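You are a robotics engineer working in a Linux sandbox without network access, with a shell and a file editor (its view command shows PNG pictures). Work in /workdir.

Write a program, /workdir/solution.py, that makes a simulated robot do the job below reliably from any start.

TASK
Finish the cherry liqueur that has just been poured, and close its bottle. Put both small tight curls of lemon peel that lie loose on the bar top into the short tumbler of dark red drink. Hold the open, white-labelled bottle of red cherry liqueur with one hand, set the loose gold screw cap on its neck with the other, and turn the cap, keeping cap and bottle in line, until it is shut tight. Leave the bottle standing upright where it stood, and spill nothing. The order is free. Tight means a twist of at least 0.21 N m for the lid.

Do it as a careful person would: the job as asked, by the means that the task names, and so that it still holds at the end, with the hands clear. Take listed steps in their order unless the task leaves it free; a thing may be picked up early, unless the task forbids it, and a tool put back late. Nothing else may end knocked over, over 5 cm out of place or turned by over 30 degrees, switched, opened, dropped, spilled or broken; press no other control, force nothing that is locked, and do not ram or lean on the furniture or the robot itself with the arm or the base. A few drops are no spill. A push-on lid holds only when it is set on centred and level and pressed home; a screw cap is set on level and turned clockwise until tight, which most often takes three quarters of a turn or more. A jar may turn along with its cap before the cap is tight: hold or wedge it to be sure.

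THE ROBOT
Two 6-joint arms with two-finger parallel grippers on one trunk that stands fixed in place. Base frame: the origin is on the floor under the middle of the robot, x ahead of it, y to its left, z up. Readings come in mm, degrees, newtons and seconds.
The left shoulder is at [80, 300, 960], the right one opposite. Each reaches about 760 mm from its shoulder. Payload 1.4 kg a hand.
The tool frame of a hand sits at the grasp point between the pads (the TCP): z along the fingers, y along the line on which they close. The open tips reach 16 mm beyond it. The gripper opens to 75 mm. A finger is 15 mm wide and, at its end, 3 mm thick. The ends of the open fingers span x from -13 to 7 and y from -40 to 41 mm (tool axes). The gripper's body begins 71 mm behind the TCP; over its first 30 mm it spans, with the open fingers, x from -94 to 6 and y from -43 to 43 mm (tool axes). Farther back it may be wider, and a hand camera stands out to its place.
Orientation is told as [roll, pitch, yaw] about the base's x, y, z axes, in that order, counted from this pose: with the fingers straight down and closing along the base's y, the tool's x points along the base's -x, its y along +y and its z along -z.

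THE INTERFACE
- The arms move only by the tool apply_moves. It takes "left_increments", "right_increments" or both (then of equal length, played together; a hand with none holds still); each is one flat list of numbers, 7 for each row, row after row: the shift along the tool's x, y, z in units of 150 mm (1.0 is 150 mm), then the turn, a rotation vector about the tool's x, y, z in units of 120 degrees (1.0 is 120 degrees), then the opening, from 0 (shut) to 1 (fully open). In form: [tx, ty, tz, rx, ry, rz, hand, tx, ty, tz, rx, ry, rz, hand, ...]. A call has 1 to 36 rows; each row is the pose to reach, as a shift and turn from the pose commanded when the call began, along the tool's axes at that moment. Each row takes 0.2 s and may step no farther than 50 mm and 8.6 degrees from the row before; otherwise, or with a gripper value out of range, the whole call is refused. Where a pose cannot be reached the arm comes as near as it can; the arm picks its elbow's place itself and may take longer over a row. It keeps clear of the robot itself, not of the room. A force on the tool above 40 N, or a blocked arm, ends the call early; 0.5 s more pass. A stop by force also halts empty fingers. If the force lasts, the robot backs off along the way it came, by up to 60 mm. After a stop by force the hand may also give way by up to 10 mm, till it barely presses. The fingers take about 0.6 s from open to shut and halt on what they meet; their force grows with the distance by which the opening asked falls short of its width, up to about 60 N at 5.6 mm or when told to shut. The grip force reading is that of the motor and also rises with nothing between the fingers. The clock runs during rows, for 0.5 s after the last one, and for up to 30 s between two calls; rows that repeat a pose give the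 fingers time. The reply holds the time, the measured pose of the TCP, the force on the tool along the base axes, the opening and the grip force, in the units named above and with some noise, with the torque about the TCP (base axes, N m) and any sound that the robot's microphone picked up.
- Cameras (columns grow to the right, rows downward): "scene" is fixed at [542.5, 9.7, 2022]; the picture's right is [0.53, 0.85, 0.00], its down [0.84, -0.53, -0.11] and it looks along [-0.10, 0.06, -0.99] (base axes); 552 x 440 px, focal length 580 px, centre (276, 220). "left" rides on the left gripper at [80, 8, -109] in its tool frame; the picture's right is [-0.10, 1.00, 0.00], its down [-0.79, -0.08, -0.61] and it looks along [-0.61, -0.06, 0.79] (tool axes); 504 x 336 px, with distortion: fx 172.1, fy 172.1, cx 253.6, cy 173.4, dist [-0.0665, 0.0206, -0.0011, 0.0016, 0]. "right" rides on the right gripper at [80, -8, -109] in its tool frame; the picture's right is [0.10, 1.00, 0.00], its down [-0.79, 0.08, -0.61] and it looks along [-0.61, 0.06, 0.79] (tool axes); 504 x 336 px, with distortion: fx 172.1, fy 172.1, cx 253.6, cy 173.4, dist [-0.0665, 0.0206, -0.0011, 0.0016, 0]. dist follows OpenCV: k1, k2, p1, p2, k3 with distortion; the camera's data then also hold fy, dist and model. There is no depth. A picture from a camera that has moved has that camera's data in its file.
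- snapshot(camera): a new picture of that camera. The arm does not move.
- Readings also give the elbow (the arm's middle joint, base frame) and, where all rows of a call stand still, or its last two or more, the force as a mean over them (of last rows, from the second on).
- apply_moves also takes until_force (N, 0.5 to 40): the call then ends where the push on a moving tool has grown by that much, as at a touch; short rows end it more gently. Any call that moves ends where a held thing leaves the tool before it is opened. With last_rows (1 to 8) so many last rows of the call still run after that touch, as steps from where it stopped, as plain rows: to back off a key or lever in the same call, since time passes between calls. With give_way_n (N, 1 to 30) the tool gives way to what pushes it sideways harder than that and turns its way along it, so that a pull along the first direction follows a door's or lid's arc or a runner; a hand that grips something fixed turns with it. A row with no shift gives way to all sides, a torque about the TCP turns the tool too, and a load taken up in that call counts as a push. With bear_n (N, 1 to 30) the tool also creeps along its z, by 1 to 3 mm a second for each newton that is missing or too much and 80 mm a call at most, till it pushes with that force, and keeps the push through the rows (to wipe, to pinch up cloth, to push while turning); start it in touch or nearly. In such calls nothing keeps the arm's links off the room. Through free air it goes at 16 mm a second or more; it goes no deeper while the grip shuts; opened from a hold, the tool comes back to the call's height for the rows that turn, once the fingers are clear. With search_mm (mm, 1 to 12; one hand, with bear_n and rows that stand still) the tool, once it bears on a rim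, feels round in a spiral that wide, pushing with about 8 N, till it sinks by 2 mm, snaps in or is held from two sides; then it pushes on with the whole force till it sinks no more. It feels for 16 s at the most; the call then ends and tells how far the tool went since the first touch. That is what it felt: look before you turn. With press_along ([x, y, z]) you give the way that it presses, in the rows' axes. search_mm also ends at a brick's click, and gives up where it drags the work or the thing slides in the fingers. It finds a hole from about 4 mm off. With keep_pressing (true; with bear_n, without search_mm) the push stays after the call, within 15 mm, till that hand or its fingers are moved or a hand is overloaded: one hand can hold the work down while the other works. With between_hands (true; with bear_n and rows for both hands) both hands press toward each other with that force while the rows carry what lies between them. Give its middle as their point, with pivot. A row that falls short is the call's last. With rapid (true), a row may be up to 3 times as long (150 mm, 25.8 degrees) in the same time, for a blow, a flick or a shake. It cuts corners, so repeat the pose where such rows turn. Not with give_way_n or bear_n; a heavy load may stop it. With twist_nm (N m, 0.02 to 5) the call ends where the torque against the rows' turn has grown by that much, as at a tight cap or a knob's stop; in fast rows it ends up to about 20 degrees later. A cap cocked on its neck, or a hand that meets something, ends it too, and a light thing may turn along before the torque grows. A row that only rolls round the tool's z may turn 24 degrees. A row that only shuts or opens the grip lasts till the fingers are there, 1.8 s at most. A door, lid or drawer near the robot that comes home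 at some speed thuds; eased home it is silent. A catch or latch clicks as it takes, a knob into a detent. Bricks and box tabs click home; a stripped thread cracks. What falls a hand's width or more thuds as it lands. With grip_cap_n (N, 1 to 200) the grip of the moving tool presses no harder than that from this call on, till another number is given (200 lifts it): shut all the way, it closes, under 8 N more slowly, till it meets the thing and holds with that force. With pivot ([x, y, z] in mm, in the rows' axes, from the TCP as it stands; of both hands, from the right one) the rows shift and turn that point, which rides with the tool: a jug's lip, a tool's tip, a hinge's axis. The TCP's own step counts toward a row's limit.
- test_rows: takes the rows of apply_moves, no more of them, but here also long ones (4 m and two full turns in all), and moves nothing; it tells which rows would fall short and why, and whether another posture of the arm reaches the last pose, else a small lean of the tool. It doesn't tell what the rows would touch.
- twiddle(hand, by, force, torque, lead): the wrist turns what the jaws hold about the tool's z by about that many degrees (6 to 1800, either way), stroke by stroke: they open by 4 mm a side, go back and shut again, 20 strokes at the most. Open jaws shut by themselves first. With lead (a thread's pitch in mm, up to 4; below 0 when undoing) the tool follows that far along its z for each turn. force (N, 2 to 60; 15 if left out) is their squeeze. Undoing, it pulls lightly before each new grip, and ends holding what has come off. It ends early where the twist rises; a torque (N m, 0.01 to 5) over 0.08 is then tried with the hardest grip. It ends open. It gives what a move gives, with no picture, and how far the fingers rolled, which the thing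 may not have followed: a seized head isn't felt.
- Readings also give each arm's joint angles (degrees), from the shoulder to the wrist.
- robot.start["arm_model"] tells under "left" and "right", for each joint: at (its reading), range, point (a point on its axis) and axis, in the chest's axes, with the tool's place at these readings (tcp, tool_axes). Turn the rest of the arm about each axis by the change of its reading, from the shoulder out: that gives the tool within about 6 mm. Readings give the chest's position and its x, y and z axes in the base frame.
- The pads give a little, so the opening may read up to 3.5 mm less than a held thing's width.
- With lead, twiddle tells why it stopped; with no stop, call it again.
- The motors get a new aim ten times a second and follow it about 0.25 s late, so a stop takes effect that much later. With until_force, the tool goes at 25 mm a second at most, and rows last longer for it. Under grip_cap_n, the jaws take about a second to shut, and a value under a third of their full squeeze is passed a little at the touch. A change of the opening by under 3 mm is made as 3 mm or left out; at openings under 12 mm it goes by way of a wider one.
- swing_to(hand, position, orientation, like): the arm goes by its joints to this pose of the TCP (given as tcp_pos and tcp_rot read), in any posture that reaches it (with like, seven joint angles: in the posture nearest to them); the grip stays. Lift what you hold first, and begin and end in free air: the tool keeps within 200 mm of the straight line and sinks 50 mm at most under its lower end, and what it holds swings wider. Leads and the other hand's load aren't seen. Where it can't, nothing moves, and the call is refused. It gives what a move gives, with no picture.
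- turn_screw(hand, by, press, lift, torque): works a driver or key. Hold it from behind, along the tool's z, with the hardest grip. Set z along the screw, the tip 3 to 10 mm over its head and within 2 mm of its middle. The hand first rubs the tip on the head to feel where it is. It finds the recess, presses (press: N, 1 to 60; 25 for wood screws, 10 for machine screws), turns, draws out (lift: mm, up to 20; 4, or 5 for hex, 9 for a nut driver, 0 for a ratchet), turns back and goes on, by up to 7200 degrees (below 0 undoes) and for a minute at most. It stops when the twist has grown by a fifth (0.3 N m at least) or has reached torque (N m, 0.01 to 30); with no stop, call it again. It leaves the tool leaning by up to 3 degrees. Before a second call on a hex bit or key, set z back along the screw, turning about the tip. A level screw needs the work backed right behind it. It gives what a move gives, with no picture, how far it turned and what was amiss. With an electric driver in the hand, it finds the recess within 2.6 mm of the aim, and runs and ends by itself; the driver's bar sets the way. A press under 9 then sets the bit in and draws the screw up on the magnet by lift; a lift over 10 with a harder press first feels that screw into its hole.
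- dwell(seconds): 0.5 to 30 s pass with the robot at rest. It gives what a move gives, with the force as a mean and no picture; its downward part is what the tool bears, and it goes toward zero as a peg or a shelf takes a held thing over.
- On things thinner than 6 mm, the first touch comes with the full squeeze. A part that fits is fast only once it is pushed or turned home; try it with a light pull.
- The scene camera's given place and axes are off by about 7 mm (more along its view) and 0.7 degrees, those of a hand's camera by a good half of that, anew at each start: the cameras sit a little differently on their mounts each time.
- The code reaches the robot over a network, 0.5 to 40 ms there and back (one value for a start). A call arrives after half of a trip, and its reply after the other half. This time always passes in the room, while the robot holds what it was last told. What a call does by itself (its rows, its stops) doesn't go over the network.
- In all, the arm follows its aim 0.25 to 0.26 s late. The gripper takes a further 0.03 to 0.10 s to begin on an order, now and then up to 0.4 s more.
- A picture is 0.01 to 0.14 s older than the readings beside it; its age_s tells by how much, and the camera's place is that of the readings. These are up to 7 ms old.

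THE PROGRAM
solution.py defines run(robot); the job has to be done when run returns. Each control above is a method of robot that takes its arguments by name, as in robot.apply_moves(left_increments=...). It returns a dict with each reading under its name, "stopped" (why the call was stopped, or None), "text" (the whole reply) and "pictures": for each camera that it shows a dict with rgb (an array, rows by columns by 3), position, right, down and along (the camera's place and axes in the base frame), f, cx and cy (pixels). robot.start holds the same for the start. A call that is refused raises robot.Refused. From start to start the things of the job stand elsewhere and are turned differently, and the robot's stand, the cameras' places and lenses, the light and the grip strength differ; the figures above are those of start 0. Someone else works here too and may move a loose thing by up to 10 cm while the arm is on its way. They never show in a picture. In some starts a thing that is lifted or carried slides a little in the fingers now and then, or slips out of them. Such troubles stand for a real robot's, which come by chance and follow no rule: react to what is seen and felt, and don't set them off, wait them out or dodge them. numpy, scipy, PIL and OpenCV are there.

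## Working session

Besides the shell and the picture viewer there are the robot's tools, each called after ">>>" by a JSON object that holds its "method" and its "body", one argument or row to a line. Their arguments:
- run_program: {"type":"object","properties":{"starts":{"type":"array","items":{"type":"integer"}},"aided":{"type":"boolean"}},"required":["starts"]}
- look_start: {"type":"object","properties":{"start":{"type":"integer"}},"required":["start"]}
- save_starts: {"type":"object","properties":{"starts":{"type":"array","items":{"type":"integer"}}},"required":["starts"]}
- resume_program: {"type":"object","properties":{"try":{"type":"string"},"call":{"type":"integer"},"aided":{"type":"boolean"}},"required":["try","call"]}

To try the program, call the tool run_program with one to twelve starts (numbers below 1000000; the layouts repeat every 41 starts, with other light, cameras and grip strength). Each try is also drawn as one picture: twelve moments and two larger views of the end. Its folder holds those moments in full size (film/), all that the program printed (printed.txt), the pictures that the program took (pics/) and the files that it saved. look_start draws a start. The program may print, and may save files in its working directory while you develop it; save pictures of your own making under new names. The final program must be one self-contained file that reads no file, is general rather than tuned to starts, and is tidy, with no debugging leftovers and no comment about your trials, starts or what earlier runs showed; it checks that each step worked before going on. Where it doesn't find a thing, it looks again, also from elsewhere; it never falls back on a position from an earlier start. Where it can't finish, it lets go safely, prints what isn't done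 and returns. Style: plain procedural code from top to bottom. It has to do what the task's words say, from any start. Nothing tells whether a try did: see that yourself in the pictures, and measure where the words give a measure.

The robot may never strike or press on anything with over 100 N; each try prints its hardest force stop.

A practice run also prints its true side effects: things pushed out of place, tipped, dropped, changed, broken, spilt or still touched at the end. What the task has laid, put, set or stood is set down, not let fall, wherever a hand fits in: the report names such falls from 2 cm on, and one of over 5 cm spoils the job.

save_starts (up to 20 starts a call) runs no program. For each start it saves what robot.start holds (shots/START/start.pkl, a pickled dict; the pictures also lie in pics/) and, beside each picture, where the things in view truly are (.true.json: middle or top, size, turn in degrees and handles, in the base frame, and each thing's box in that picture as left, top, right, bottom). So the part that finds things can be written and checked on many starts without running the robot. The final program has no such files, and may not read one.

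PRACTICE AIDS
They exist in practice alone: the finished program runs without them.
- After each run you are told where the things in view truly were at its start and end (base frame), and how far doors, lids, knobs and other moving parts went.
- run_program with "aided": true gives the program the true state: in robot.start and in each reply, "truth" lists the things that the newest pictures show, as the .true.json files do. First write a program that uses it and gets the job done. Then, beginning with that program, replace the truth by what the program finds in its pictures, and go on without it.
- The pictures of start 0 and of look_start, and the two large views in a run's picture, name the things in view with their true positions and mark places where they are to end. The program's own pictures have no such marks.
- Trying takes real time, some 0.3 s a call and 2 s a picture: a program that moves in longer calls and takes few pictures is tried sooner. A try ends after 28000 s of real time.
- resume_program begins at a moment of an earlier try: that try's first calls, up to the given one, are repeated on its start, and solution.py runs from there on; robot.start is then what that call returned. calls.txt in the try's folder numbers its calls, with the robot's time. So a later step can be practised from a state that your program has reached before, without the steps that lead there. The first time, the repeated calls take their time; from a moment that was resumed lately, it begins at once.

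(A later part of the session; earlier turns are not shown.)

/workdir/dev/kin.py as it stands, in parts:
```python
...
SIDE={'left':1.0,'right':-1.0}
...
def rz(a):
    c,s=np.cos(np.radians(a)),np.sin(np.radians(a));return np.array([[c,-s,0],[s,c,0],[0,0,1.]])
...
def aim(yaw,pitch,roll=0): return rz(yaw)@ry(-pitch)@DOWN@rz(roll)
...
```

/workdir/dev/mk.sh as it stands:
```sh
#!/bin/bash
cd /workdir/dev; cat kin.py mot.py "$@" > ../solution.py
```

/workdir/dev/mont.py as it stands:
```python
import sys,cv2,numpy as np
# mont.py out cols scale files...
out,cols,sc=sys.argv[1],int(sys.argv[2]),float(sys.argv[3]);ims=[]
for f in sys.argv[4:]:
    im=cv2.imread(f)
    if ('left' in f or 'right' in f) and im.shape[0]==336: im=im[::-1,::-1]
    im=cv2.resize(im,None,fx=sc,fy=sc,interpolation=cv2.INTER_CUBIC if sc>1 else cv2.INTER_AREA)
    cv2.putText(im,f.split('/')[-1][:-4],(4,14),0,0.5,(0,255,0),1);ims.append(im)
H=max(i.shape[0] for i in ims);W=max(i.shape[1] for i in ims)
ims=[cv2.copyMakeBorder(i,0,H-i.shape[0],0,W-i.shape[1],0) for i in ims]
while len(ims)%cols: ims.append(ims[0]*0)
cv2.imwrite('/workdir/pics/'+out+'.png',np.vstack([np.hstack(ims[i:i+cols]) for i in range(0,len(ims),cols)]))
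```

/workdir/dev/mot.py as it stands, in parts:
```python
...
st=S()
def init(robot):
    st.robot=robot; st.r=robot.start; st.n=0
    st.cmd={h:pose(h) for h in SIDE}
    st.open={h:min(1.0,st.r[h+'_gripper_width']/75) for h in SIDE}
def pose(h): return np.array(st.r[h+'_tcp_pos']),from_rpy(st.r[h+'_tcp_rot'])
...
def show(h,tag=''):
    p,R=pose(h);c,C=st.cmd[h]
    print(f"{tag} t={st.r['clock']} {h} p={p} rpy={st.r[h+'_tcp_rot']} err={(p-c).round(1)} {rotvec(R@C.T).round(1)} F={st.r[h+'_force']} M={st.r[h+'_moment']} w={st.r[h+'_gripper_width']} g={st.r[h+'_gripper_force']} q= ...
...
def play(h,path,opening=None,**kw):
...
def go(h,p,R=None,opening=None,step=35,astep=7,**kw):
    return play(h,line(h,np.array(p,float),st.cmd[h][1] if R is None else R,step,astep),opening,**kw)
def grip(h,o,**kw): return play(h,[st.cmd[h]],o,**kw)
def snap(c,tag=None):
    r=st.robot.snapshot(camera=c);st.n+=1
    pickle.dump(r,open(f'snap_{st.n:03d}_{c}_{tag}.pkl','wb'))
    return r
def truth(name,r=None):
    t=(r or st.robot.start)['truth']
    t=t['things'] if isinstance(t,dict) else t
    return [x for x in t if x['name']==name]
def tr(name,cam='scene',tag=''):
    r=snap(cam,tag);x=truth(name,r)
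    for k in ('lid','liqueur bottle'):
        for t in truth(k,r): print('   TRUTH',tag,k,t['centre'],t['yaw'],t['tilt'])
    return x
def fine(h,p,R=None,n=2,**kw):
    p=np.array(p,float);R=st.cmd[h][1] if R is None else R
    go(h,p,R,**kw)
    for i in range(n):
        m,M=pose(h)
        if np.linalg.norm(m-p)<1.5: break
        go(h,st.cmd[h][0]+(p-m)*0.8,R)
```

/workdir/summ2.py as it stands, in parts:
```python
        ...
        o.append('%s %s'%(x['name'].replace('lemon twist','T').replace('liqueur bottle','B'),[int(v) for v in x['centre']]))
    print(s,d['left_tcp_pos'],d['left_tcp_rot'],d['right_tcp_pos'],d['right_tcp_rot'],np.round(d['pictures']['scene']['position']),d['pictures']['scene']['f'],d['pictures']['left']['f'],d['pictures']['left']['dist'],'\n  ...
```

```bash
cd /workdir/runs/006_start0; grep -v "liqueur bottle \[554" printed.txt | cut -c1-200 | head -24; ls pics/*.png | tr '\n' ' '; cd ../../dev; python3 mont.py a 3 1 ../runs/006_start0/film/{03,05,08,11}*.png $(ls ../runs/006_start0/pics/*left.png | tail -2) $(ls ../runs/006_start0/pics/*right.png | sed -n '2p;$p')
```

```text
 t=6.8 left p=[501.1 250.8 940.7] rpy=[0.2, -31.2, -6.6] err=[ 4.1  3.  11.9] [ 0.  -1.2  0.5] F=[1.9, -0.2, 5.0] M=[0.11, 0.09, 0.08] w=74.9 g=0.1 q=[ 6.4 19.4 93.5 35.9 90.1 -0.2] stop=None
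gripped t=10.7 left p=[502.1 252.7 940.1] rpy=[1.0, -31.5, -7.0] err=[ 5.1  4.9 11.3] [ 0.7 -1.6  0.5] F=[-1.3, 0.7, 3.3] M=[0.0, 0.07, 0.03] w=30.5 g=17.5 q=[ 6.4 19.4 93.7 35.4 90.7 -0.5] stop=None
   TRUTH  lid [501.0, 257.0, 931.0] 91.0 0
 t=11.7 left p=[500.9 251.6 993.5] rpy=[0.3, -30.4, -6.9] err=[0.9 1.6 2.5] [ 0.2 -0.4  0.3] F=[-5.9, -0.1, -2.4] M=[-0.01, -0.11, 0.07] w=30.5 g=17.0 q=[ 6.3 19.4 81.1 49.  90.  -0.5] stop=None
   TRUTH  lid [500.0, 254.0, 984.0] 91.0 1
 t=13.4 left p=[ 335.4  198.3 1020.8] rpy=[-0.3, -30.2, -6.9] err=[ 5.4 -1.7  0.8] [-0.3 -0.2 -0.1] F=[3.9, -0.9, 1.9] M=[-0.07, -0.09, -0.08] w=30.5 g=17.9 q=[ 22.5 -12.6 108.7  54.5  97.5  13.6] sto
   TRUTH  lid [333.0, 201.0, 1011.0] 91.0 2
 t=15.6 left p=[ 413.9    2.7 1002.4] rpy=[0.2, -30.4, -34.6] err=[-1.1  2.7  2.4] [-0.1 -0.4  0.5] F=[-6.4, 5.7, -4.0] M=[-0.03, -0.07, 0.11] w=30.5 g=17.0 q=[40.7 24.3 72.2 53.2 93.3  5.3] stop=None
   TRUTH  lid [414.0, 9.0, 991.0] 63.0 2
 t=16.5 left p=[414.9   0.5 955. ] rpy=[0.2, -30.5, -34.8] err=[-0.1  0.5  5. ] [-0.1 -0.5  0.3] F=[0.7, 0.4, 1.3] M=[0.07, 0.06, 0.03] w=30.5 g=16.8 q=[40.9 24.4 83.  42.3 93.3  5.2] stop=None
   TRUTH  lid [415.0, 8.0, 943.0] 63.0 2
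STOP stopped in row 5 (left hand): the force on the tool changed by as much as was asked; the commanded pose now lies on the row's line, as far along as the tool got
down t=18.2 left p=[414.6   1.1 943.2] rpy=[0.3, -30.5, -34.8] err=[0. 0. 0.] [0. 0. 0.] F=[-2.8, 2.6, -1.3] M=[0.0, -0.02, 0.0] w=30.5 g=17.2 q=[40.8 24.5 85.5 39.7 93.3  5.2] stop=stopped in row 5 (
   TRUTH  lid [415.0, 8.0, 931.0] 63.0 1
open t=19.1 left p=[414.8   0.2 943.9] rpy=[0.3, -30.4, -34.9] err=[ 0.2 -0.9  0.7] [ 0.1  0.1 -0.1] F=[-2.8, 2.7, -1.4] M=[-0.04, -0.05, -0.01] w=60.5 g=0.2 q=[40.9 24.7 85.  40.1 93.3  5.2] stop=Non
   TRUTH  lid [415.0, 8.0, 931.0] 63.0 0
 t=27.6 right p=[416.    8.1 936. ] rpy=[1.1, -72.0, 39.1] err=[1.  0.1 1. ] [0.3 0.2 0.1] F=[-0.2, -1.6, 3.3] M=[-0.11, 0.06, 0.08] w=74.9 g=0.0 q=[ 41.1  10.4 135.1 -37.4  90.8   0.6] stop=None
gripped t=31.3 right p=[415.4   8.6 935.3] rpy=[1.0, -72.0, 38.8] err=[0.4 0.6 0.3] [ 0.2  0.2 -0.2] F=[0.2, -0.6, 2.5] M=[-0.07, 0.12, 0.03] w=31.0 g=17.1 q=[ 41.4  10.4 135.2 -37.7  91.5   0.8] stop
   TRUTH  lid [415.0, 8.0, 931.0] 63.0 0
 t=32.5 right p=[414.8   6.7 999.5] rpy=[0.8, -70.8, 38.9] err=[ -0.2  -1.3 -11.5] [-0.6  1.1 -0.3] F=[-0.9, -1.1, -4.4] M=[0.06, -0.05, 0.05] w=31.0 g=16.9 q=[ 41.3   1.4 126.7 -18.9  91.4   0.8] sto
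   TRUTH  lid [414.0, 7.0, 994.0] 63.0 1
 t=34.4 right p=[ 439.9  -60.5 1205.5] rpy=[0.8, -71.8, 38.9] err=[-0.1 -0.5 -4.5] [ 0.1  0.3 -0.3] F=[-4.9, -1.5, -6.7] M=[0.04, -0.07, -0.08] w=31.0 g=17.1 q=[28.7 -3.4 84.  27.9 79.6 -3.2] stop=Non
   TRUTH  lid [437.0, -57.0, 1202.0] 63.0 0
 t=39.0 left p=[ 554.    55.5 1061.4] rpy=[7.4, -88.7, -54.2] err=[-1.2 -7.4 10.6] [-0.4 -0.6 -1.8] F=[-2.1, -0.8, 2.5] M=[0.04, 0.06, 0.01] w=74.9 g=0.0 q=[ 18.   16.7 110.9 -36.1  61.1  -0.9] stop=N
pics/000_left.png pics/000_right.png pics/000_scene.png pics/008_left.png pics/011_scene.png pics/013_scene.png pics/015_scene.png pics/017_scene.png pics/019_scene.png pics/021_scene.png pics/023_scene.png pics/030_right.png pics/033_scene.png pics/035_scene.png pics/037_scene.png pics/039_left.png pics/043_left.png pics/044_scene.png pics/046_scene.png pics/048_right.png pics/049_scene.png pics/051_right.png pics/052_scene.png pics/054_right.png pics/055_left.png 
```

View /workdir/pics/a.png

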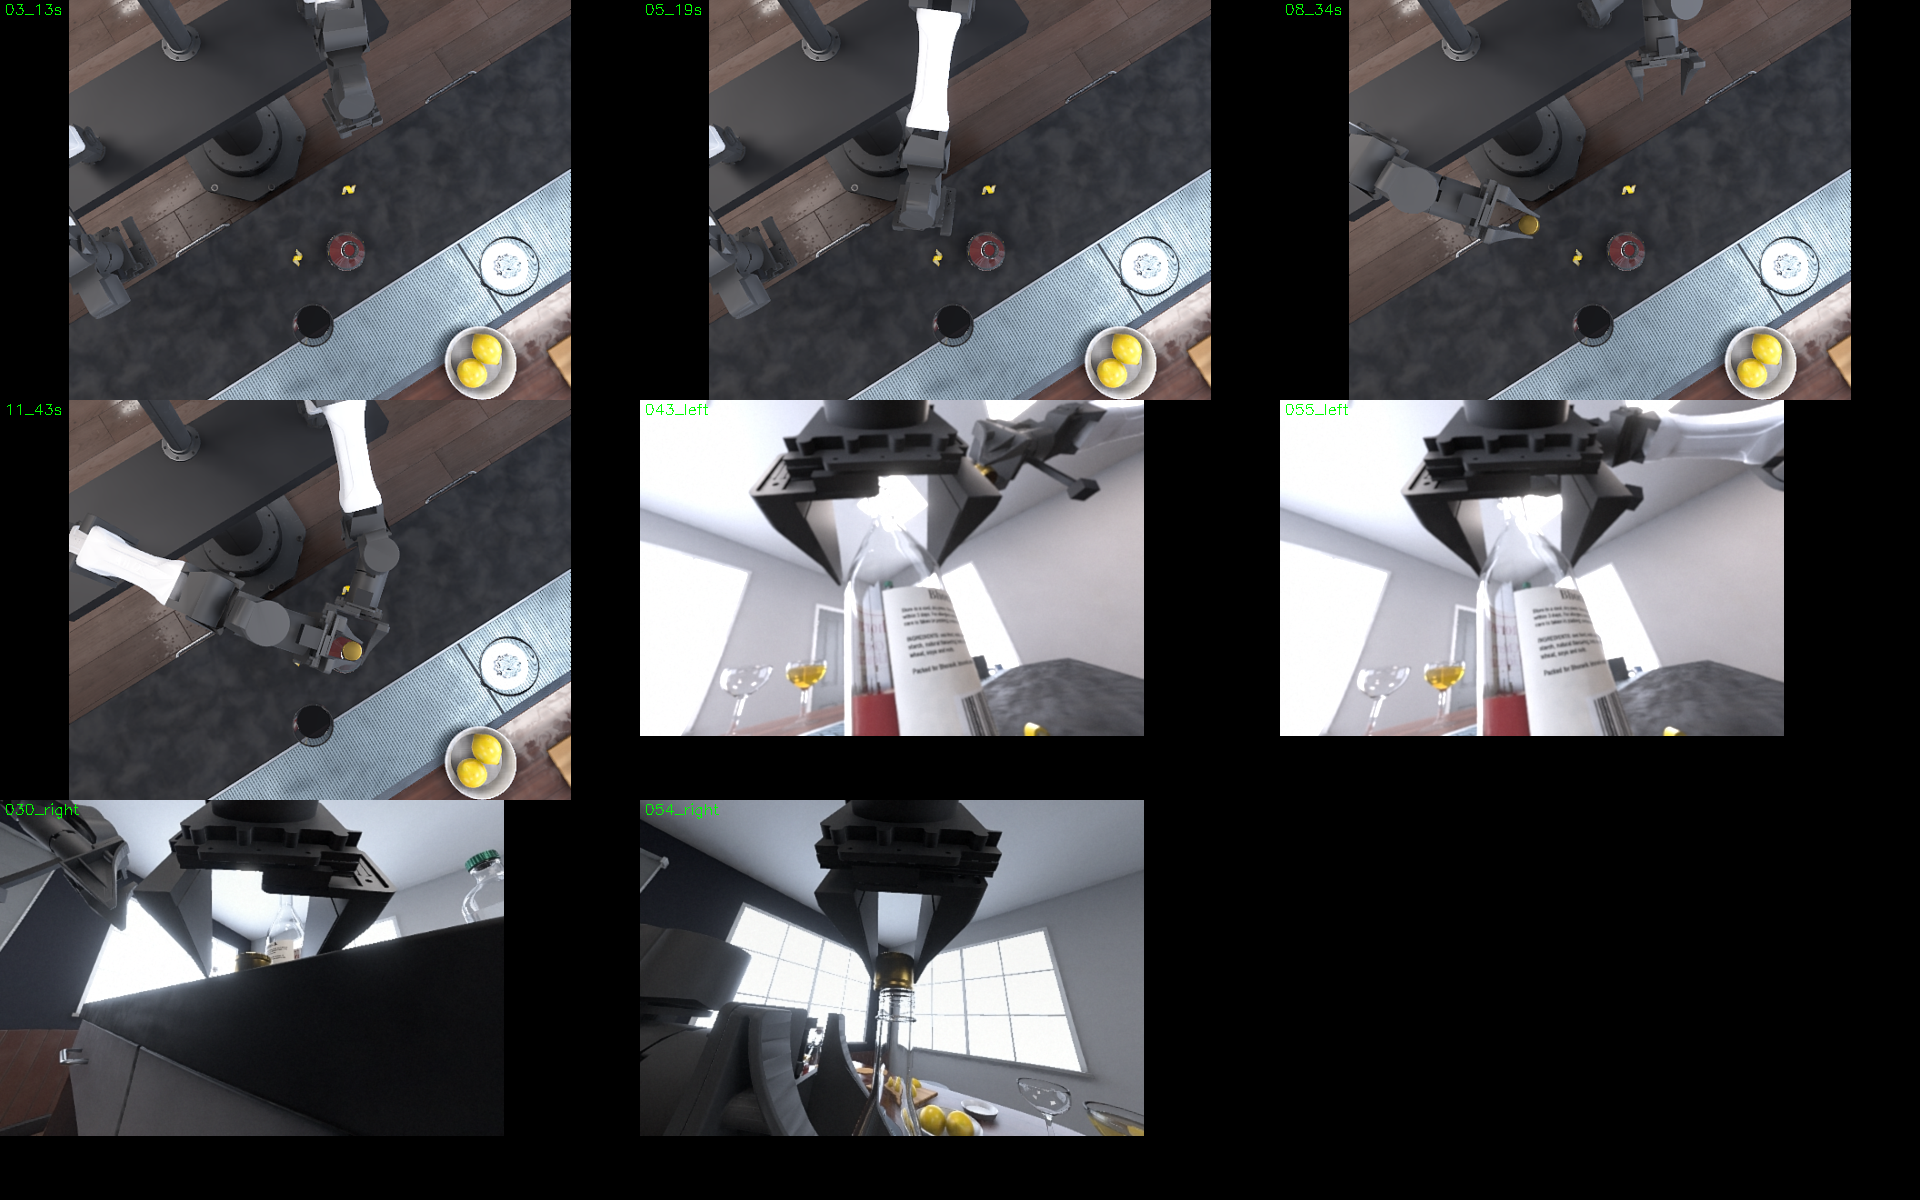

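```bash
cd /workdir/dev; tail -3 ../runs/006_start0/calls.txt; cat > e3.py <<'E'
def extra():
    L=[l for l in st.r['text'].split('\n') if not l.startswith(('left_','right_','chest','clock','right joints','left joints'))]
    if L: print('   TEXT',L)
def arc(h,c,deg,step=6):
    p,R=st.cmd[h];n=int(np.ceil(abs(deg)/step))
    return [(c+rz(deg*k/n)@(p-c),rz(deg*k/n)@R) for k in range(1,n+1)]
def run(robot):
    robot.start.update(robot.dwell(seconds=0.5))
    init(robot);st.open={'left':0,'right':0};h='right'
    R=st.cmd[h][1]
    play(h,[st.cmd[h]]*3,bear_n=6,search_mm=6,press_along=list(R.T@[0,0,-1]));show(h);extra();tr('lid','right')
    st.cmd[h]=pose(h)
    for k in range(5):
        for j in range(2):
            play(h,arc(h,st.cmd[h][0],-20 if k==0 else -35),bear_n=5,press_along=list(st.cmd[h][1].T@[0,0,-1]));show(h,'turn');extra();tr('lid')
            st.cmd[h]=(pose(h)[0],st.cmd[h][1])
        grip(h,0.65);extra();tr('lid',tag='open')
        play(h,arc(h,st.cmd[h][0],70));grip(h,0);show(h,'regrip');extra();tr('lid')
    snap('right')
E
./mk.sh e3.py
```

```text
49 43.3 s apply_moves
50 43.3 s snapshot
51 43.3 s snapshot
```

>>> {"method": "resume_program", "body": {
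  "try": "runs/006_start0",
  "call": 51,
  "aided": true
}}

```text
start 0: the program ran to its end; ended at 106 s after 49 calls; force stops 0; side effects: liqueur bottle is still touched; picture: runs/007_start0/film.png
truly, at the start (base frame, mm): lemon twist middle [514.0, -29.0, 928.0], turned -52.0 degrees; tumbler middle [639.0, -68.0, 966.0], turned 12.0 degrees; lemon twist middle [450.0, 137.0, 928.0], turned -115.0 degrees; liqueur bottle middle [554.0, 59.0, 1046.0], turned 72.0 degrees; lid middle [500.0, 250.0, 931.0], turned 90.0 degrees; middle bar drawer middle [553.0, -200.0, 771.0], slid to 0.0 (shut 0.0, open 320.0); left bar drawer middle [553.0, 490.0, 771.0], slid to 0.0 (shut 0.0, open 320.0); lemon juice bottle middle [720.0, -406.0, 1014.0], turned 100.0 degrees
truly, at the end (base frame, mm): lemon twist middle [514.0, -29.0, 928.0], turned -52.0 degrees; tumbler middle [639.0, -68.0, 966.0], turned 12.0 degrees; lemon twist middle [450.0, 137.0, 928.0], turned -115.0 degrees; liqueur bottle middle [568.0, 60.0, 1048.0], turned 77.0 degrees; lid middle [579.0, 23.0, 1163.0], turned -55.0 degrees; lemon reamer middle [755.0, 325.0, 951.0], turned -90.0 degrees; lemon middle [865.0, 194.0, 953.0]; lemon middle [888.0, 145.0, 951.0]; lemon dish middle [880.0, 170.0, 939.0], turned 90.0 degrees; middle bar drawer middle [553.0, -200.0, 771.0], slid to 0.0 (shut 0.0, open 320.0); cocktail glass middle [944.0, -94.0, 979.0], turned 90.0 degrees
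truly, parts that move: middle bar drawer slides from 0 (shut) to 320 (open) mm: 0 at the start, 0 to 0 on the way, 0 at the end; left bar drawer slides from 0 (shut) to 320 (open) mm: 0 at the start, 0 to 0 on the way, 0 at the end
.6] stop=None
   TRUTH  lid [573.0, 25.0, 1164.0] -48.0 18
   TRUTH  liqueur bottle [563.0, 60.0, 1048.0] 83.0 18
turn t=85.4 right p=[ 562.2   47.  1102.4] rpy=[7.9, -85.2, 27.3] err=[ -0.2  -5.8 -18.6] [ 3.4 -1.8  0.5] F=[1.6, -4.0, 3.8] M=[0.21, 0.45, 0.58] w=34.1 g=16.4 q=[ 34.4  23.4  88.6 -17.3  89.2   0.6] stop=None
   TRUTH  lid [582.0, 37.0, 1165.0] -52.0 16
   TRUTH  liqueur bottle [568.0, 67.0, 1049.0] 81.0 16
STOP stopped in row 5 (right hand): the held thing left the tool; the commanded pose is now the measured one
turn t=86.8 right p=[ 560.9   47.5 1110.1] rpy=[28.2, -86.9, -8.9] err=[0. 0. 0.] [0. 0. 0.] F=[4.4, 4.7, 1.3] M=[0.05, -0.05, -0.04] w=19.2 g=0.1 q=[ 40.1  24.5  87.2 -18.8 110.8   2.5] stop=stopped in row 5 (right hand): the held thing left the tool; the commanded pose is now the measured one
   TEXT ['stopped in row 5 (right hand): the held thing left the tool; the commanded pose is now the measured one']
   TRUTH  lid [593.0, 44.0, 1165.0] -51.0 16
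   TRUTH  liqueur bottle [574.0, 70.0, 1049.0] 81.0 16
   TRUTH open lid [598.0, 51.0, 1166.0] -51.0 15
   TRUTH open liqueur bottle [577.0, 74.0, 1049.0] 82.0 15
regrip t=95.8 right p=[ 559.5   45.7 1111.7] rpy=[31.8, -86.6, 57.4] err=[-1.4 -1.8  1.6] [-0.2  0.3 -0.1] F=[-0.1, -0.2, 0.1] M=[0.0, 0.02, 0.04] w=0.0 g=5.5 q=[20.1 45.  52.6  0.4 21.1 -5.7] stop=None
   TRUTH  lid [593.0, 43.0, 1165.0] -52.0 16
   TRUTH  liqueur bottle [574.0, 70.0, 1049.0] 81.0 16
turn t=97.6 right p=[ 557.7   50.4 1097.7] rpy=[30.1, -87.2, 25.6] err=[ -3.2   2.9 -12.4] [ 0.2 -0.2  1.4] F=[5.5, 3.2, 2.6] M=[-0.02, 0.06, 0.12] w=0.0 g=6.1 q=[ 27.8  26.2  87.7 -21.3  62.1   0.1] stop=None
   TRUTH  lid [595.0, 44.0, 1165.0] -52.0 16
   TRUTH  liqueur bottle [575.0, 71.0, 1049.0] 81.0 16
turn t=99.3 right p=[ 557.1   47.5 1096.7] rpy=[91.2, -87.7, -70.9] err=[-0.6 -2.9 -1. ] [ 1.7 -2.3  0.9] F=[-6.9, -4.9, 1.4] M=[0.01, -0.08, 0.08] w=0.0 g=6.2 q=[ 40.1  24.2  93.5 -27.7 109.8   2.3] stop=None
   TRUTH  lid [598.0, 47.0, 1165.0] -52.0 16
   TRUTH  liqueur bottle [577.0, 72.0, 1049.0] 81.0 16
   TRUTH open lid [603.0, 55.0, 1166.0] -52.0 15
   TRUTH open liqueur bottle [579.0, 76.0, 1049.0] 82.0 15
regrip t=106.2 right p=[ 572.3   38.6 1097.3] rpy=[-52.1, -87.4, 137.4] err=[15.2 -8.9  0.6] [ 1.  -3.6 -3.9] F=[1.9, -0.7, 5.0] M=[0.02, 0.23, -0.05] w=35.0 g=16.6 q=[ 19.3  43.1  61.1 -10.2  24.2  -5.7] stop=None
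   TRUTH  lid [579.0, 23.0, 1163.0] -55.0 19
   TRUTH  liqueur bottle [568.0, 60.0, 1048.0] 77.0 19
```

```bash
cd /workdir/runs/007_start0; cut -c1-250 printed.txt | head -26;  cd ../../dev; python3 mont.py a 3 1 ../runs/007_start0/film/{01,03,06,11}*.png  $(ls ../runs/007_start0/pics/*right.png | sed -n '1p;$p')
```

```text
STOP stopped in row 3 (right hand): it sank and bears again, or is held from two sides; the commanded pose is now the measured one
 t=54.7 right p=[ 558.9   52.8 1175.7] rpy=[-7.6, -81.7, 47.2] err=[0. 0. 0.] [0. 0. 0.] F=[-2.2, -1.3, -2.0] M=[0.05, -0.02, -0.03] w=31.0 g=17.0 q=[33.9 25.6 65.6  7.1 84.5 -1.9] stop=stopped in row 3 (right hand): it sank and bears again, or is he
   TEXT ['the right tool went since the first touch: [1.8, -3.1, -14.8]', 'stopped in row 3 (right hand): it sank and bears again, or is held from two sides; the commanded pose is now the measured one']
   TRUTH  lid [558.0, 55.0, 1171.0] 64.0 5
   TRUTH  liqueur bottle [556.0, 54.0, 1047.0] 86.0 1
turn t=56.5 right p=[ 555.7   51.4 1174.8] rpy=[-5.7, -82.5, 25.9] err=[-3.2 -1.4 -0.9] [ 0.6 -0.6  0.6] F=[-4.9, -4.5, -1.1] M=[0.03, 0.0, 0.06] w=31.0 g=17.5 q=[ 40.6  26.1  65.5   6.4 110.3   2. ] stop=None
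   TRUTH  lid [556.0, 53.0, 1170.0] 45.0 6
   TRUTH  liqueur bottle [555.0, 54.0, 1047.0] 86.0 1
turn t=57.9 right p=[ 555.6   51.1 1173.9] rpy=[8.5, -83.5, -8.8] err=[-0.1 -0.3 -0.9] [ 2.  -1.8 -0. ] F=[-8.3, -8.2, -2.7] M=[0.01, 0.01, 0.06] w=31.0 g=17.1 q=[ 46.3  34.7  52.7  11.8 136.2   7.7] stop=None
   TRUTH  lid [556.0, 54.0, 1170.0] 25.0 6
   TRUTH  liqueur bottle [555.0, 54.0, 1047.0] 86.0 1
   TRUTH open lid [557.0, 54.0, 1169.0] 25.0 1
   TRUTH open liqueur bottle [555.0, 54.0, 1047.0] 86.0 1
regrip t=63.8 right p=[ 558.6   52.1 1153.5] rpy=[-7.0, -81.7, 76.2] err=[  3.    1.  -20.4] [ 0.   0.1 -0.4] F=[6.0, 2.2, 4.4] M=[-0.07, 0.08, -0.05] w=30.7 g=17.9 q=[24.9 34.1 56.5 10.8 46.3 -9. ] stop=None
   TRUTH  lid [555.0, 53.0, 1169.0] 24.0 0
   TRUTH  liqueur bottle [554.0, 53.0, 1047.0] 85.0 0
turn t=65.5 right p=[ 558.6   53.7 1152.5] rpy=[-10.7, -83.6, 45.7] err=[  3.    2.6 -21.4] [ 1.  -1.6  0.4] F=[0.5, 0.0, 1.0] M=[0.01, -0.01, 0.08] w=30.7 g=17.1 q=[35.6 23.6 75.4 -2.7 90.6 -1.1] stop=None
   TRUTH  lid [556.0, 54.0, 1168.0] -11.0 0
   TRUTH  liqueur bottle [555.0, 54.0, 1047.0] 85.0 1
turn t=67.3 right p=[ 555.4   50.2 1151.9] rpy=[16.2, -84.2, -15.4] err=[-3.2 -3.5 -0.6] [ 2.7 -2.6  1. ] F=[-7.4, -8.9, 0.0] M=[-0.03, 0.41, 0.37] w=30.7 g=17.2 q=[ 46.   31.7  63.6   2.6 134.9   7.2] stop=None
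   TRUTH  lid [555.0, 50.0, 1168.0] -46.0 1
   TRUTH  liqueur bottle [555.0, 53.0, 1047.0] 84.0 1
   TRUTH open lid [556.0, 52.0, 1168.0] -46.0 1
   TRUTH open liqueur bottle [555.0, 54.0, 1047.0] 85.0 1
regrip t=73.5 right p=[ 558.3   50.4 1120.4] rpy=[-6.8, -81.3, 75.8] err=[  2.9   0.2 -31.5] [-0.4  0.2 -0.6] F=[0.6, -0.4, 1.4] M=[-0.14, 0.06, -0.05] w=25.9 g=17.4 q=[24.8 32.5 66.4  3.1 46.5 -9.3] stop=None
   TRUTH  lid [554.0, 49.0, 1168.0] -45.0 2
```

View /workdir/pics/a.png

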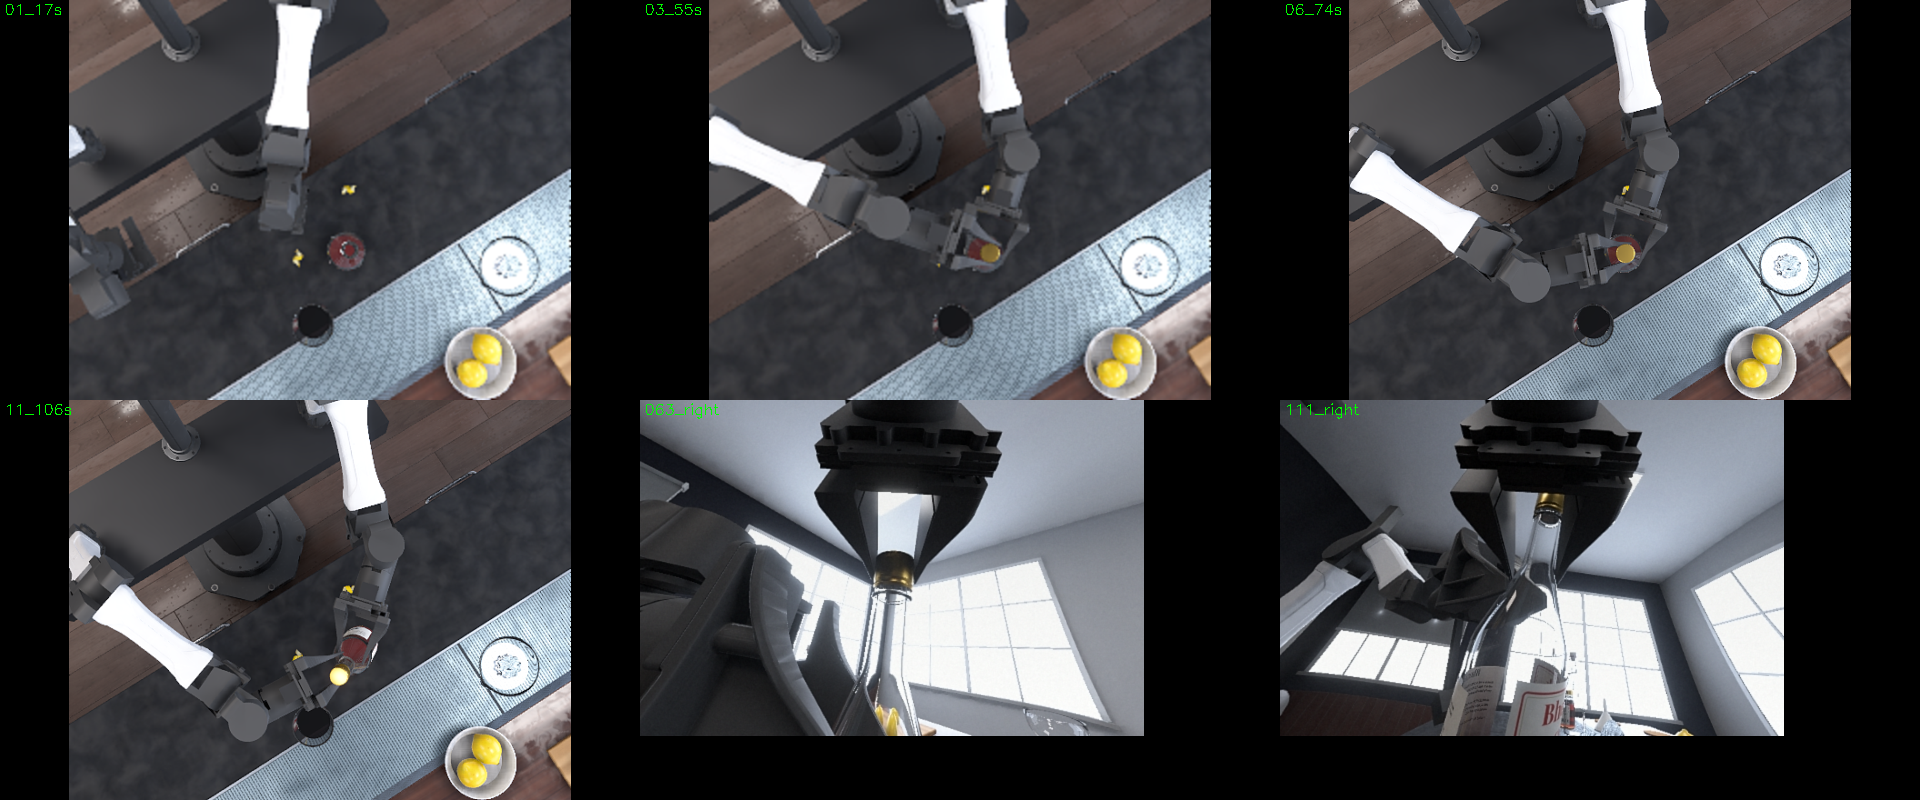

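```bash
cd /workdir/dev; cat > e3.py <<'E'
def extra():
    L=[l for l in st.r['text'].split('\n') if not l.startswith(('left_','right_','chest','clock','right joints','left joints'))]
    if L: print('   TEXT',L)
def arc(h,c,deg,step=6):
    p,R=st.cmd[h];n=int(np.ceil(abs(deg)/step))
    return [(c+rz(deg*k/n)@(p-c),rz(deg*k/n)@R) for k in range(1,n+1)]
def rep(tag):
    r=st.robot.snapshot(camera='scene');c=truth('lid',r)[0];b=truth('liqueur bottle',r)[0];s=st.r
    print(tag,s['right_tcp_pos'],'yaw %.0f'%np.degrees(np.arctan2(*pose('right')[1][1::-1,2])),'F',s['right_force'],'M',s['right_moment'][2],'ML',s['left_moment'][2],'w',s['right_gripper_width'],'cap',c['centre'],c['yaw'],c['tilt'],'B',b['centre'],b['yaw'],b['tilt']);extra()
def run(robot):
    import os;print(os.getcwd(),os.path.exists('/workdir/dev/kin.py'))
    robot.start.update(robot.dwell(seconds=0.5))
    init(robot);st.open={'left':0,'right':0};h='right'
    st.cmd[h]=(np.array([554,51,1195.]),aim(40,72))
    for z in (1185,1178,1172,1166):
        go(h,[556,51,z],step=3);rep('down')
    go(h,[556,51,1172])
    for k in range(7):
        for j in range(2):
            play(h,arc(h,st.cmd[h][0],-20 if k==0 else -40));rep('turn')
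        grip(h,0.65)
        play(h,arc(h,st.cmd[h][0],80));grip(h,0);rep('regrip')
    snap('right')
E
./mk.sh e3.py
```

```text
(no output)
```

>>> {"method": "resume_program", "body": {
  "try": "runs/006_start0",
  "call": 51,
  "aided": true
}}

```text
start 0: the program ran to its end; ended at 119 s after 67 calls; force stops 0; side effects: liqueur bottle is still touched; liqueur bottle/cap is still touched; picture: runs/008_start0/film.png
truly, at the start (base frame, mm): lemon twist middle [514.0, -29.0, 928.0], turned -52.0 degrees; tumbler middle [639.0, -68.0, 966.0], turned 12.0 degrees; lemon twist middle [450.0, 137.0, 928.0], turned -115.0 degrees; liqueur bottle middle [554.0, 59.0, 1046.0], turned 72.0 degrees; lid middle [500.0, 250.0, 931.0], turned 90.0 degrees; middle bar drawer middle [553.0, -200.0, 771.0], slid to 0.0 (shut 0.0, open 320.0); left bar drawer middle [553.0, 490.0, 771.0], slid to 0.0 (shut 0.0, open 320.0); lemon juice bottle middle [720.0, -406.0, 1014.0], turned 100.0 degrees
truly, at the end (base frame, mm): lemon twist middle [514.0, -29.0, 928.0], turned -52.0 degrees; tumbler middle [639.0, -68.0, 966.0], turned 12.0 degrees; lemon twist middle [450.0, 137.0, 928.0], turned -115.0 degrees; liqueur bottle middle [561.0, 57.0, 1047.0], turned 86.0 degrees; lid middle [564.0, 60.0, 1166.0], turned 123.0 degrees; lemon middle [865.0, 194.0, 953.0]; lemon reamer middle [755.0, 325.0, 951.0], turned -90.0 degrees; lemon middle [888.0, 145.0, 951.0]; lemon dish middle [880.0, 170.0, 939.0], turned 90.0 degrees; middle bar drawer middle [553.0, -200.0, 771.0], slid to 0.0 (shut 0.0, open 320.0); cocktail glass middle [944.0, -94.0, 979.0], turned 90.0 degrees
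truly, parts that move: middle bar drawer slides from 0 (shut) to 320 (open) mm: 0 at the start, 0 to 0 on the way, 0 at the end; left bar drawer slides from 0 (shut) to 320 (open) mm: 0 at the start, 0 to 0 on the way, 0 at the end
0.7 cap [558.0, 53.0, 1167.0] -126.0 1 B [556.0, 53.0, 1047.0] 85.0 1
turn [549.9, 46.7, 1165.4] yaw 2 F [-2.9, -3.0, -0.2] M 0.09 ML -0.03 w 30.7 cap [557.0, 52.0, 1167.0] -153.0 1 B [556.0, 53.0, 1047.0] 85.0 1
   TEXT ['right hand out of reach, approached as far as the arm can: row 6 (row 6: the arm is stretched; short by 2.0 mm and 7.0 degrees)']
regrip [554.6, 43.6, 1164.3] yaw 69 F [-1.6, -1.9, -0.1] M -0.06 ML -0.07 w 31.0 cap [556.0, 52.0, 1167.0] -153.0 0 B [556.0, 53.0, 1047.0] 84.0 0
turn [552.6, 46.4, 1164.9] yaw 31 F [1.7, 1.5, 2.3] M 0.08 ML -0.12 w 31.0 cap [558.0, 54.0, 1166.0] 169.0 1 B [557.0, 54.0, 1047.0] 85.0 1
turn [549.1, 46.3, 1164.6] yaw 1 F [0.8, 0.4, 2.1] M 0.29 ML -0.2 w 31.0 cap [557.0, 52.0, 1166.0] 140.0 1 B [556.0, 53.0, 1047.0] 85.0 1
   TEXT ['right hand out of reach, approached as far as the arm can: row 6 (row 6: the arm is stretched; short by 1.0 mm and 4.0 degrees)']
regrip [554.1, 42.5, 1161.8] yaw 70 F [-2.1, -1.9, -0.3] M 0.0 ML 0.02 w 31.0 cap [556.0, 52.0, 1166.0] 139.0 0 B [556.0, 53.0, 1047.0] 84.0 0
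turn [550.3, 46.2, 1162.8] yaw 33 F [1.7, 0.0, 1.9] M 0.41 ML -0.36 w 31.0 cap [556.0, 53.0, 1166.0] 120.0 0 B [556.0, 53.0, 1047.0] 84.0 0
turn [543.8, 49.5, 1162.8] yaw 1 F [1.1, 2.9, 3.9] M 0.18 ML -0.23 w 29.3 cap [561.0, 55.0, 1166.0] 121.0 1 B [558.0, 55.0, 1047.0] 85.0 1
   TEXT ['right hand out of reach, approached as far as the arm can: row 7 (row 7: the arm is stretched; short by 1.0 mm and 7.0 degrees)']
regrip [555.2, 41.0, 1153.2] yaw 71 F [4.5, 1.5, 1.2] M -0.04 ML -0.01 w 30.2 cap [558.0, 53.0, 1166.0] 121.0 0 B [557.0, 54.0, 1047.0] 84.0 0
STOP stopped in row 7 (right hand): the held thing left the tool; the commanded pose is now the measured one
turn [545.3, 44.6, 1151.1] yaw 34 F [-4.8, -2.2, -3.5] M -0.05 ML 0.02 w 4.3 cap [567.0, 63.0, 1167.0] 123.0 3 B [562.0, 58.0, 1048.0] 86.0 3
   TEXT ['stopped in row 7 (right hand): the held thing left the tool; the commanded pose is now the measured one']
STOP stopped in row 1 (right hand): the held thing left the tool; the commanded pose is now the measured one
turn [543.9, 45.8, 1151.3] yaw 33 F [0.3, 0.1, -0.1] M 0.05 ML -0.03 w 0.0 cap [567.0, 62.0, 1167.0] 123.0 3 B [562.0, 58.0, 1048.0] 86.0 3
   TEXT ['stopped in row 1 (right hand): the held thing left the tool; the commanded pose is now the measured one']
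regrip [548.7, 36.2, 1150.0] yaw 71 F [-1.7, -2.4, -0.8] M -0.04 ML -0.03 w 0.0 cap [564.0, 60.0, 1166.0] 123.0 2 B [561.0, 57.0, 1047.0] 86.0 2
```

```bash
cd /workdir/runs/008_start0; cut -c1-200 printed.txt | grep -v TEXT | head -18
```

```text
/workdir/runs/008_start0 True
down [558.7, 53.1, 1190.0] yaw 40 F [4.9, 3.7, 6.1] M -0.02 ML -0.08 w 31.0 cap [557.0, 58.0, 1185.0] 64.0 1 B [557.0, 55.0, 1047.0] 87.0 2
down [558.6, 53.0, 1190.1] yaw 40 F [7.5, 5.9, 7.0] M -0.03 ML -0.02 w 31.0 cap [557.0, 58.0, 1185.0] 64.0 3 B [557.0, 55.0, 1047.0] 87.0 2
down [558.8, 53.2, 1189.6] yaw 40 F [4.7, 4.1, 6.1] M -0.03 ML -0.05 w 31.0 cap [557.0, 58.0, 1185.0] 64.0 3 B [557.0, 55.0, 1047.0] 87.0 2
down [558.7, 53.2, 1189.4] yaw 40 F [3.6, 3.4, 6.5] M -0.03 ML -0.03 w 31.0 cap [557.0, 58.0, 1185.0] 64.0 4 B [557.0, 55.0, 1047.0] 87.0 2
turn [558.1, 50.9, 1188.2] yaw 21 F [-1.0, -1.1, 0.1] M 0.09 ML -0.07 w 31.0 cap [558.0, 55.0, 1184.0] 44.0 3 B [556.0, 54.0, 1047.0] 87.0 1
turn [556.6, 49.8, 1173.1] yaw 7 F [-2.8, -2.7, -0.7] M 0.11 ML -0.06 w 31.0 cap [559.0, 54.0, 1169.0] 31.0 1 B [556.0, 53.0, 1047.0] 86.0 1
regrip [558.8, 47.4, 1168.0] yaw 64 F [0.9, 2.0, 1.8] M -0.11 ML 0.01 w 31.0 cap [559.0, 54.0, 1169.0] 31.0 1 B [556.0, 54.0, 1047.0] 86.0 1
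turn [555.7, 48.7, 1168.2] yaw 25 F [-8.9, -8.8, -1.5] M 0.09 ML -0.01 w 31.0 cap [558.0, 53.0, 1169.0] -7.0 1 B [556.0, 53.0, 1047.0] 86.0 1
turn [553.8, 48.0, 1167.6] yaw 5 F [-4.1, -3.7, 0.1] M 0.14 ML -0.06 w 31.0 cap [558.0, 52.0, 1168.0] -27.0 1 B [556.0, 53.0, 1047.0] 86.0 1
regrip [555.5, 46.2, 1159.9] yaw 67 F [-2.1, -0.5, -1.5] M 0.04 ML -0.09 w 31.2 cap [557.0, 52.0, 1168.0] -27.0 1 B [556.0, 53.0, 1047.0] 85.0 1
turn [553.9, 47.3, 1161.0] yaw 28 F [-5.8, -4.8, 0.2] M 0.07 ML -0.1 w 31.0 cap [558.0, 53.0, 1168.0] -65.0 1 B [556.0, 53.0, 1047.0] 85.0 1
turn [552.0, 47.1, 1160.9] yaw 4 F [2.1, 1.9, 0.9] M 0.11 ML -0.14 w 31.0 cap [558.0, 52.0, 1167.0] -89.0 1 B [556.0, 53.0, 1047.0] 85.0 1
regrip [554.9, 43.7, 1164.9] yaw 68 F [-2.0, -0.6, 0.0] M -0.08 ML -0.08 w 30.7 cap [556.0, 52.0, 1167.0] -89.0 1 B [556.0, 53.0, 1047.0] 85.0 1
turn [552.6, 46.6, 1166.1] yaw 29 F [-1.8, -2.3, -0.1] M 0.08 ML -0.08 w 30.7 cap [558.0, 53.0, 1167.0] -126.0 1 B [556.0, 53.0, 1047.0] 85.0 1
turn [549.9, 46.7, 1165.4] yaw 2 F [-2.9, -3.0, -0.2] M 0.09 ML -0.03 w 30.7 cap [557.0, 52.0, 1167.0] -153.0 1 B [556.0, 53.0, 1047.0] 85.0 1
regrip [554.6, 43.6, 1164.3] yaw 69 F [-1.6, -1.9, -0.1] M -0.06 ML -0.07 w 31.0 cap [556.0, 52.0, 1167.0] -153.0 0 B [556.0, 53.0, 1047.0] 84.0 0
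turn [552.6, 46.4, 1164.9] yaw 31 F [1.7, 1.5, 2.3] M 0.08 ML -0.12 w 31.0 cap [558.0, 54.0, 1166.0] 169.0 1 B [557.0, 54.0, 1047.0] 85.0 1
```

```bash
cd /workdir/dev; cat > e4.py <<'E'
def tw(tag):
    r=st.robot.snapshot(camera='scene');print(tag,[(x['centre'],x['yaw'],x['tilt']) for x in truth('lemon twist',r)+truth('tumbler',r)])
def run(robot):
    init(robot)
    for h in SIDE: go(h,[300,300*SIDE[h],1020])
    G=np.array(truth('tumbler')[0]['centre']);h='right'
    for c,yaw,z in (([514,-29,928],30,1020),([450,137,928],50,1000)):
        c=np.array(c,float);R=aim(yaw,35)
        go(h,[380,-100,1030],R,0.6)
        go(h,c+[-15,-10,70],R);snap(h);go(h,c+[0,0,25]);go(h,c+[0,0,-25],until_force=5,step=6);show(h);snap(h)
        grip(h,0,grip_cap_n=10);show(h,'gripped');tw('g')
        go(h,c+[0,0,70]);go(h,[420,-100,1080],aim(25,60));show(h);snap(h);tw('up')
        go(h,[G[0],G[1],1070],aim(22,55));snap(h);fine(h,[G[0],G[1],z]);show(h);snap(h);tw('over')
        grip(h,0.4);print(st.r['text'][-200:]);tw('rel');go(h,[G[0],G[1],1070]);go(h,[420,-100,1080]);snap(h);tw('end')
E
./mk.sh e4.py
```

```text
(no output)
```

>>> {"method": "run_program", "body": {
  "starts": [0],
  "aided": true
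}}

```text
start 0: the program ran to its end; ended at 42 s after 52 calls; force stops 0; side effects: none; picture: runs/009_start0/film.png
truly, at the start (base frame, mm): lemon twist middle [514.0, -29.0, 928.0], turned -52.0 degrees; tumbler middle [639.0, -68.0, 966.0], turned 12.0 degrees; lemon twist middle [450.0, 137.0, 928.0], turned -115.0 degrees; liqueur bottle middle [554.0, 59.0, 1046.0], turned 72.0 degrees; lid middle [500.0, 250.0, 931.0], turned 90.0 degrees; middle bar drawer middle [553.0, -200.0, 771.0], slid to 0.0 (shut 0.0, open 320.0); left bar drawer middle [553.0, 490.0, 771.0], slid to 0.0 (shut 0.0, open 320.0); lemon juice bottle middle [720.0, -406.0, 1014.0], turned 100.0 degrees
truly, at the end (base frame, mm): lemon twist middle [514.0, -29.0, 928.0], turned -52.0 degrees; tumbler middle [639.0, -67.0, 966.0], turned 13.0 degrees; lemon twist middle [415.0, 98.0, 928.0], turned -166.0 degrees; liqueur bottle middle [554.0, 59.0, 1046.0], turned 72.0 degrees; lid middle [500.0, 250.0, 931.0], turned 90.0 degrees; middle bar drawer middle [553.0, -200.0, 771.0], slid to 0.0 (shut 0.0, open 320.0); gin bottle middle [780.0, -245.0, 1072.0], turned 60.0 degrees; left bar drawer middle [553.0, 490.0, 771.0], slid to 0.0 (shut 0.0, open 320.0); lemon juice bottle stopper middle [721.0, -370.0, 1029.0], turned to -157.3 degrees (shut 0.0, open 180.0); lemon juice bottle bail middle [721.0, -383.0, 1047.0], turned to 168.1 degrees (shut 0.0, open 170.0); honey syrup bottle middle [752.0, -342.0, 1014.0], turned 77.0 degrees; lemon juice bottle lever middle [721.0, -392.0, 1072.0], turned to 24.3 degrees (shut 0.0, open 135.0); honey syrup bottle lever middle [759.0, -353.0, 1072.0], turned to 25.0 degrees (shut 0.0, open 135.0);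 gin bottle cap middle [780.0, -245.0, 1218.0], turned 60.0 degrees; lemon juice bottle middle [720.0, -406.0, 1014.0], turned 100.0 degrees; honey syrup bottle bail middle [766.0, -363.0, 1050.0], turned to 160.2 degrees (shut 0.0, open 170.0)
truly, parts that move: middle bar drawer slides from 0 (shut) to 320 (open) mm: 0 at the start, 0 to 0 on the way, 0 at the end; left bar drawer slides from 0 (shut) to 320 (open) mm: 0 at the start, 0 to 0 on the way, 0 at the end; lemon juice bottle stopper turns from 0 (shut) to 180 (open) degrees: -157.3 at the start, -157.3 to -157.3 on the way, -157.3 at the end; lemon juice bottle bail turns from 0 (shut) to 170 (open) degrees: 168.1 at the start, 168.1 to 168.1 on the way, 168.1 at the end; lemon juice bottle lever turns from 0 (shut) to 135 (open) degrees: 24.3 at the start, 24.3 to 24.3 on the way, 24.3 at the end; honey syrup bottle lever turns from 0 (shut) to 135 (open) degrees: 25 at the start, 25 to 25 on the way, 25 at the end; honey syrup bottle bail turns from 0 (shut) to 170 (open) degrees: 160.2 at the start, 160.2 to 160.2 on the way, 160.2 at the end; honey syrup bottle stopper turns from 0 (shut) to 180 (open) degrees: -63.8 at the start, -63.8 to -63.8 on the way, -63.8 at the end
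3, 0.03, -0.06] w=0.0 g=11.7 q=[21.8 45.6 44.1 35.6 89.7 -0.2] stop=None
over [([514.0, -29.0, 928.0], -52.0, 163), ([450.0, 137.0, 928.0], -115.0, 166), ([639.0, -68.0, 966.0], 13.0, 0)]
right_elbow: [254.1, -222.1, 1145.0]
right joints allow a turn about the tool's z of: [120.0, -120.0]
chest position: [0.0, -0.0, 960.1]
chest axes: [[1.0, 0.0, 0.0], [0.0, 1.0, 0.0], [0.0, 0.0, 1.0]]
rel [([514.0, -29.0, 928.0], -52.0, 163), ([450.0, 137.0, 928.0], -115.0, 166), ([639.0, -68.0, 966.0], 13.0, 0)]
end [([514.0, -29.0, 928.0], -52.0, 163), ([450.0, 137.0, 928.0], -115.0, 166), ([639.0, -68.0, 966.0], 13.0, 0)]
STOP stopped in row 2 (right hand): the force on the tool changed by as much as was asked; the commanded pose now lies on the row's line, as far along as the tool got
 t=27.6 right p=[448.7 135.5 951.5] rpy=[0.6, -34.2, 49.8] err=[0. 0. 0.] [0. 0. 0.] F=[0.1, -0.1, -0.2] M=[-0.03, -0.01, -0.05] w=45.1 g=0.0 q=[47.9 58.3 27.8 59.7 88.4 -1.5] stop=stopped in row 2 (right hand): the force on the tool changed by as much as was asked; the commanded pose now lies on the row's line, as far along as the tool got
gripped t=30.9 right p=[450.5 136.1 950.8] rpy=[0.5, -34.3, 49.8] err=[ 1.8  0.6 -0.7] [ 0.  -0.1 -0.1] F=[1.1, 1.3, 0.2] M=[-0.03, 0.0, -0.04] w=0.0 g=11.4 q=[47.8 59.1 26.5 60.1 88.4 -1.6] stop=None
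g [([514.0, -29.0, 928.0], -52.0, 163), ([416.0, 92.0, 928.0], -166.0, 137), ([639.0, -68.0, 966.0], 13.0, 0)]
 t=33.9 right p=[ 419.5  -99.5 1041.6] rpy=[-0.4, -60.1, 25.7] err=[ -0.5   0.5 -38.4] [-0.1 -0.2  0.4] F=[2.6, 2.6, 3.4] M=[-0.08, 0.05, -0.02] w=0.0 g=11.5 q=[ 30.8  -9.9 118.3  11.7  94.8   2.5] stop=None
up [([514.0, -29.0, 928.0], -52.0, 163), ([415.0, 98.0, 928.0], -166.0, 178), ([639.0, -68.0, 966.0], 13.0, 0)]
 t=38.3 right p=[639.6 -68.4 995.1] rpy=[-0.3, -60.9, 22.6] err=[ 12.6   3.9 -11.4] [ 2.1 -5.5  0.3] F=[5.1, 2.8, 3.7] M=[-0.08, 0.09, -0.05] w=0.0 g=10.7 q=[21.7 38.4 69.1 11.6 89.6 -0.4] stop=None
over [([514.0, -29.0, 928.0], -52.0, 163), ([415.0, 98.0, 928.0], -166.0, 178), ([633.0, -71.0, 970.0], 12.0, 8)]
bow: [230.2, -231.9, 1167.9]
right joints allow a turn about the tool's z of: [120.0, -120.0]
chest position: [-0.1, -0.0, 960.1]
chest axes: [[1.0, 0.0, 0.0001], [0.0, 1.0, 0.0], [-0.0001, 0.0, 1.0]]
rel [([514.0, -29.0, 928.0], -52.0, 163), ([415.0, 98.0, 928.0], -166.0, 178), ([632.0, -71.0, 971.0], 13.0, 10)]
end [([514.0, -29.0, 928.0], -52.0, 163), ([415.0, 98.0, 928.0], -166.0, 178), ([639.0, -67.0, 966.0], 13.0, 0)]
```

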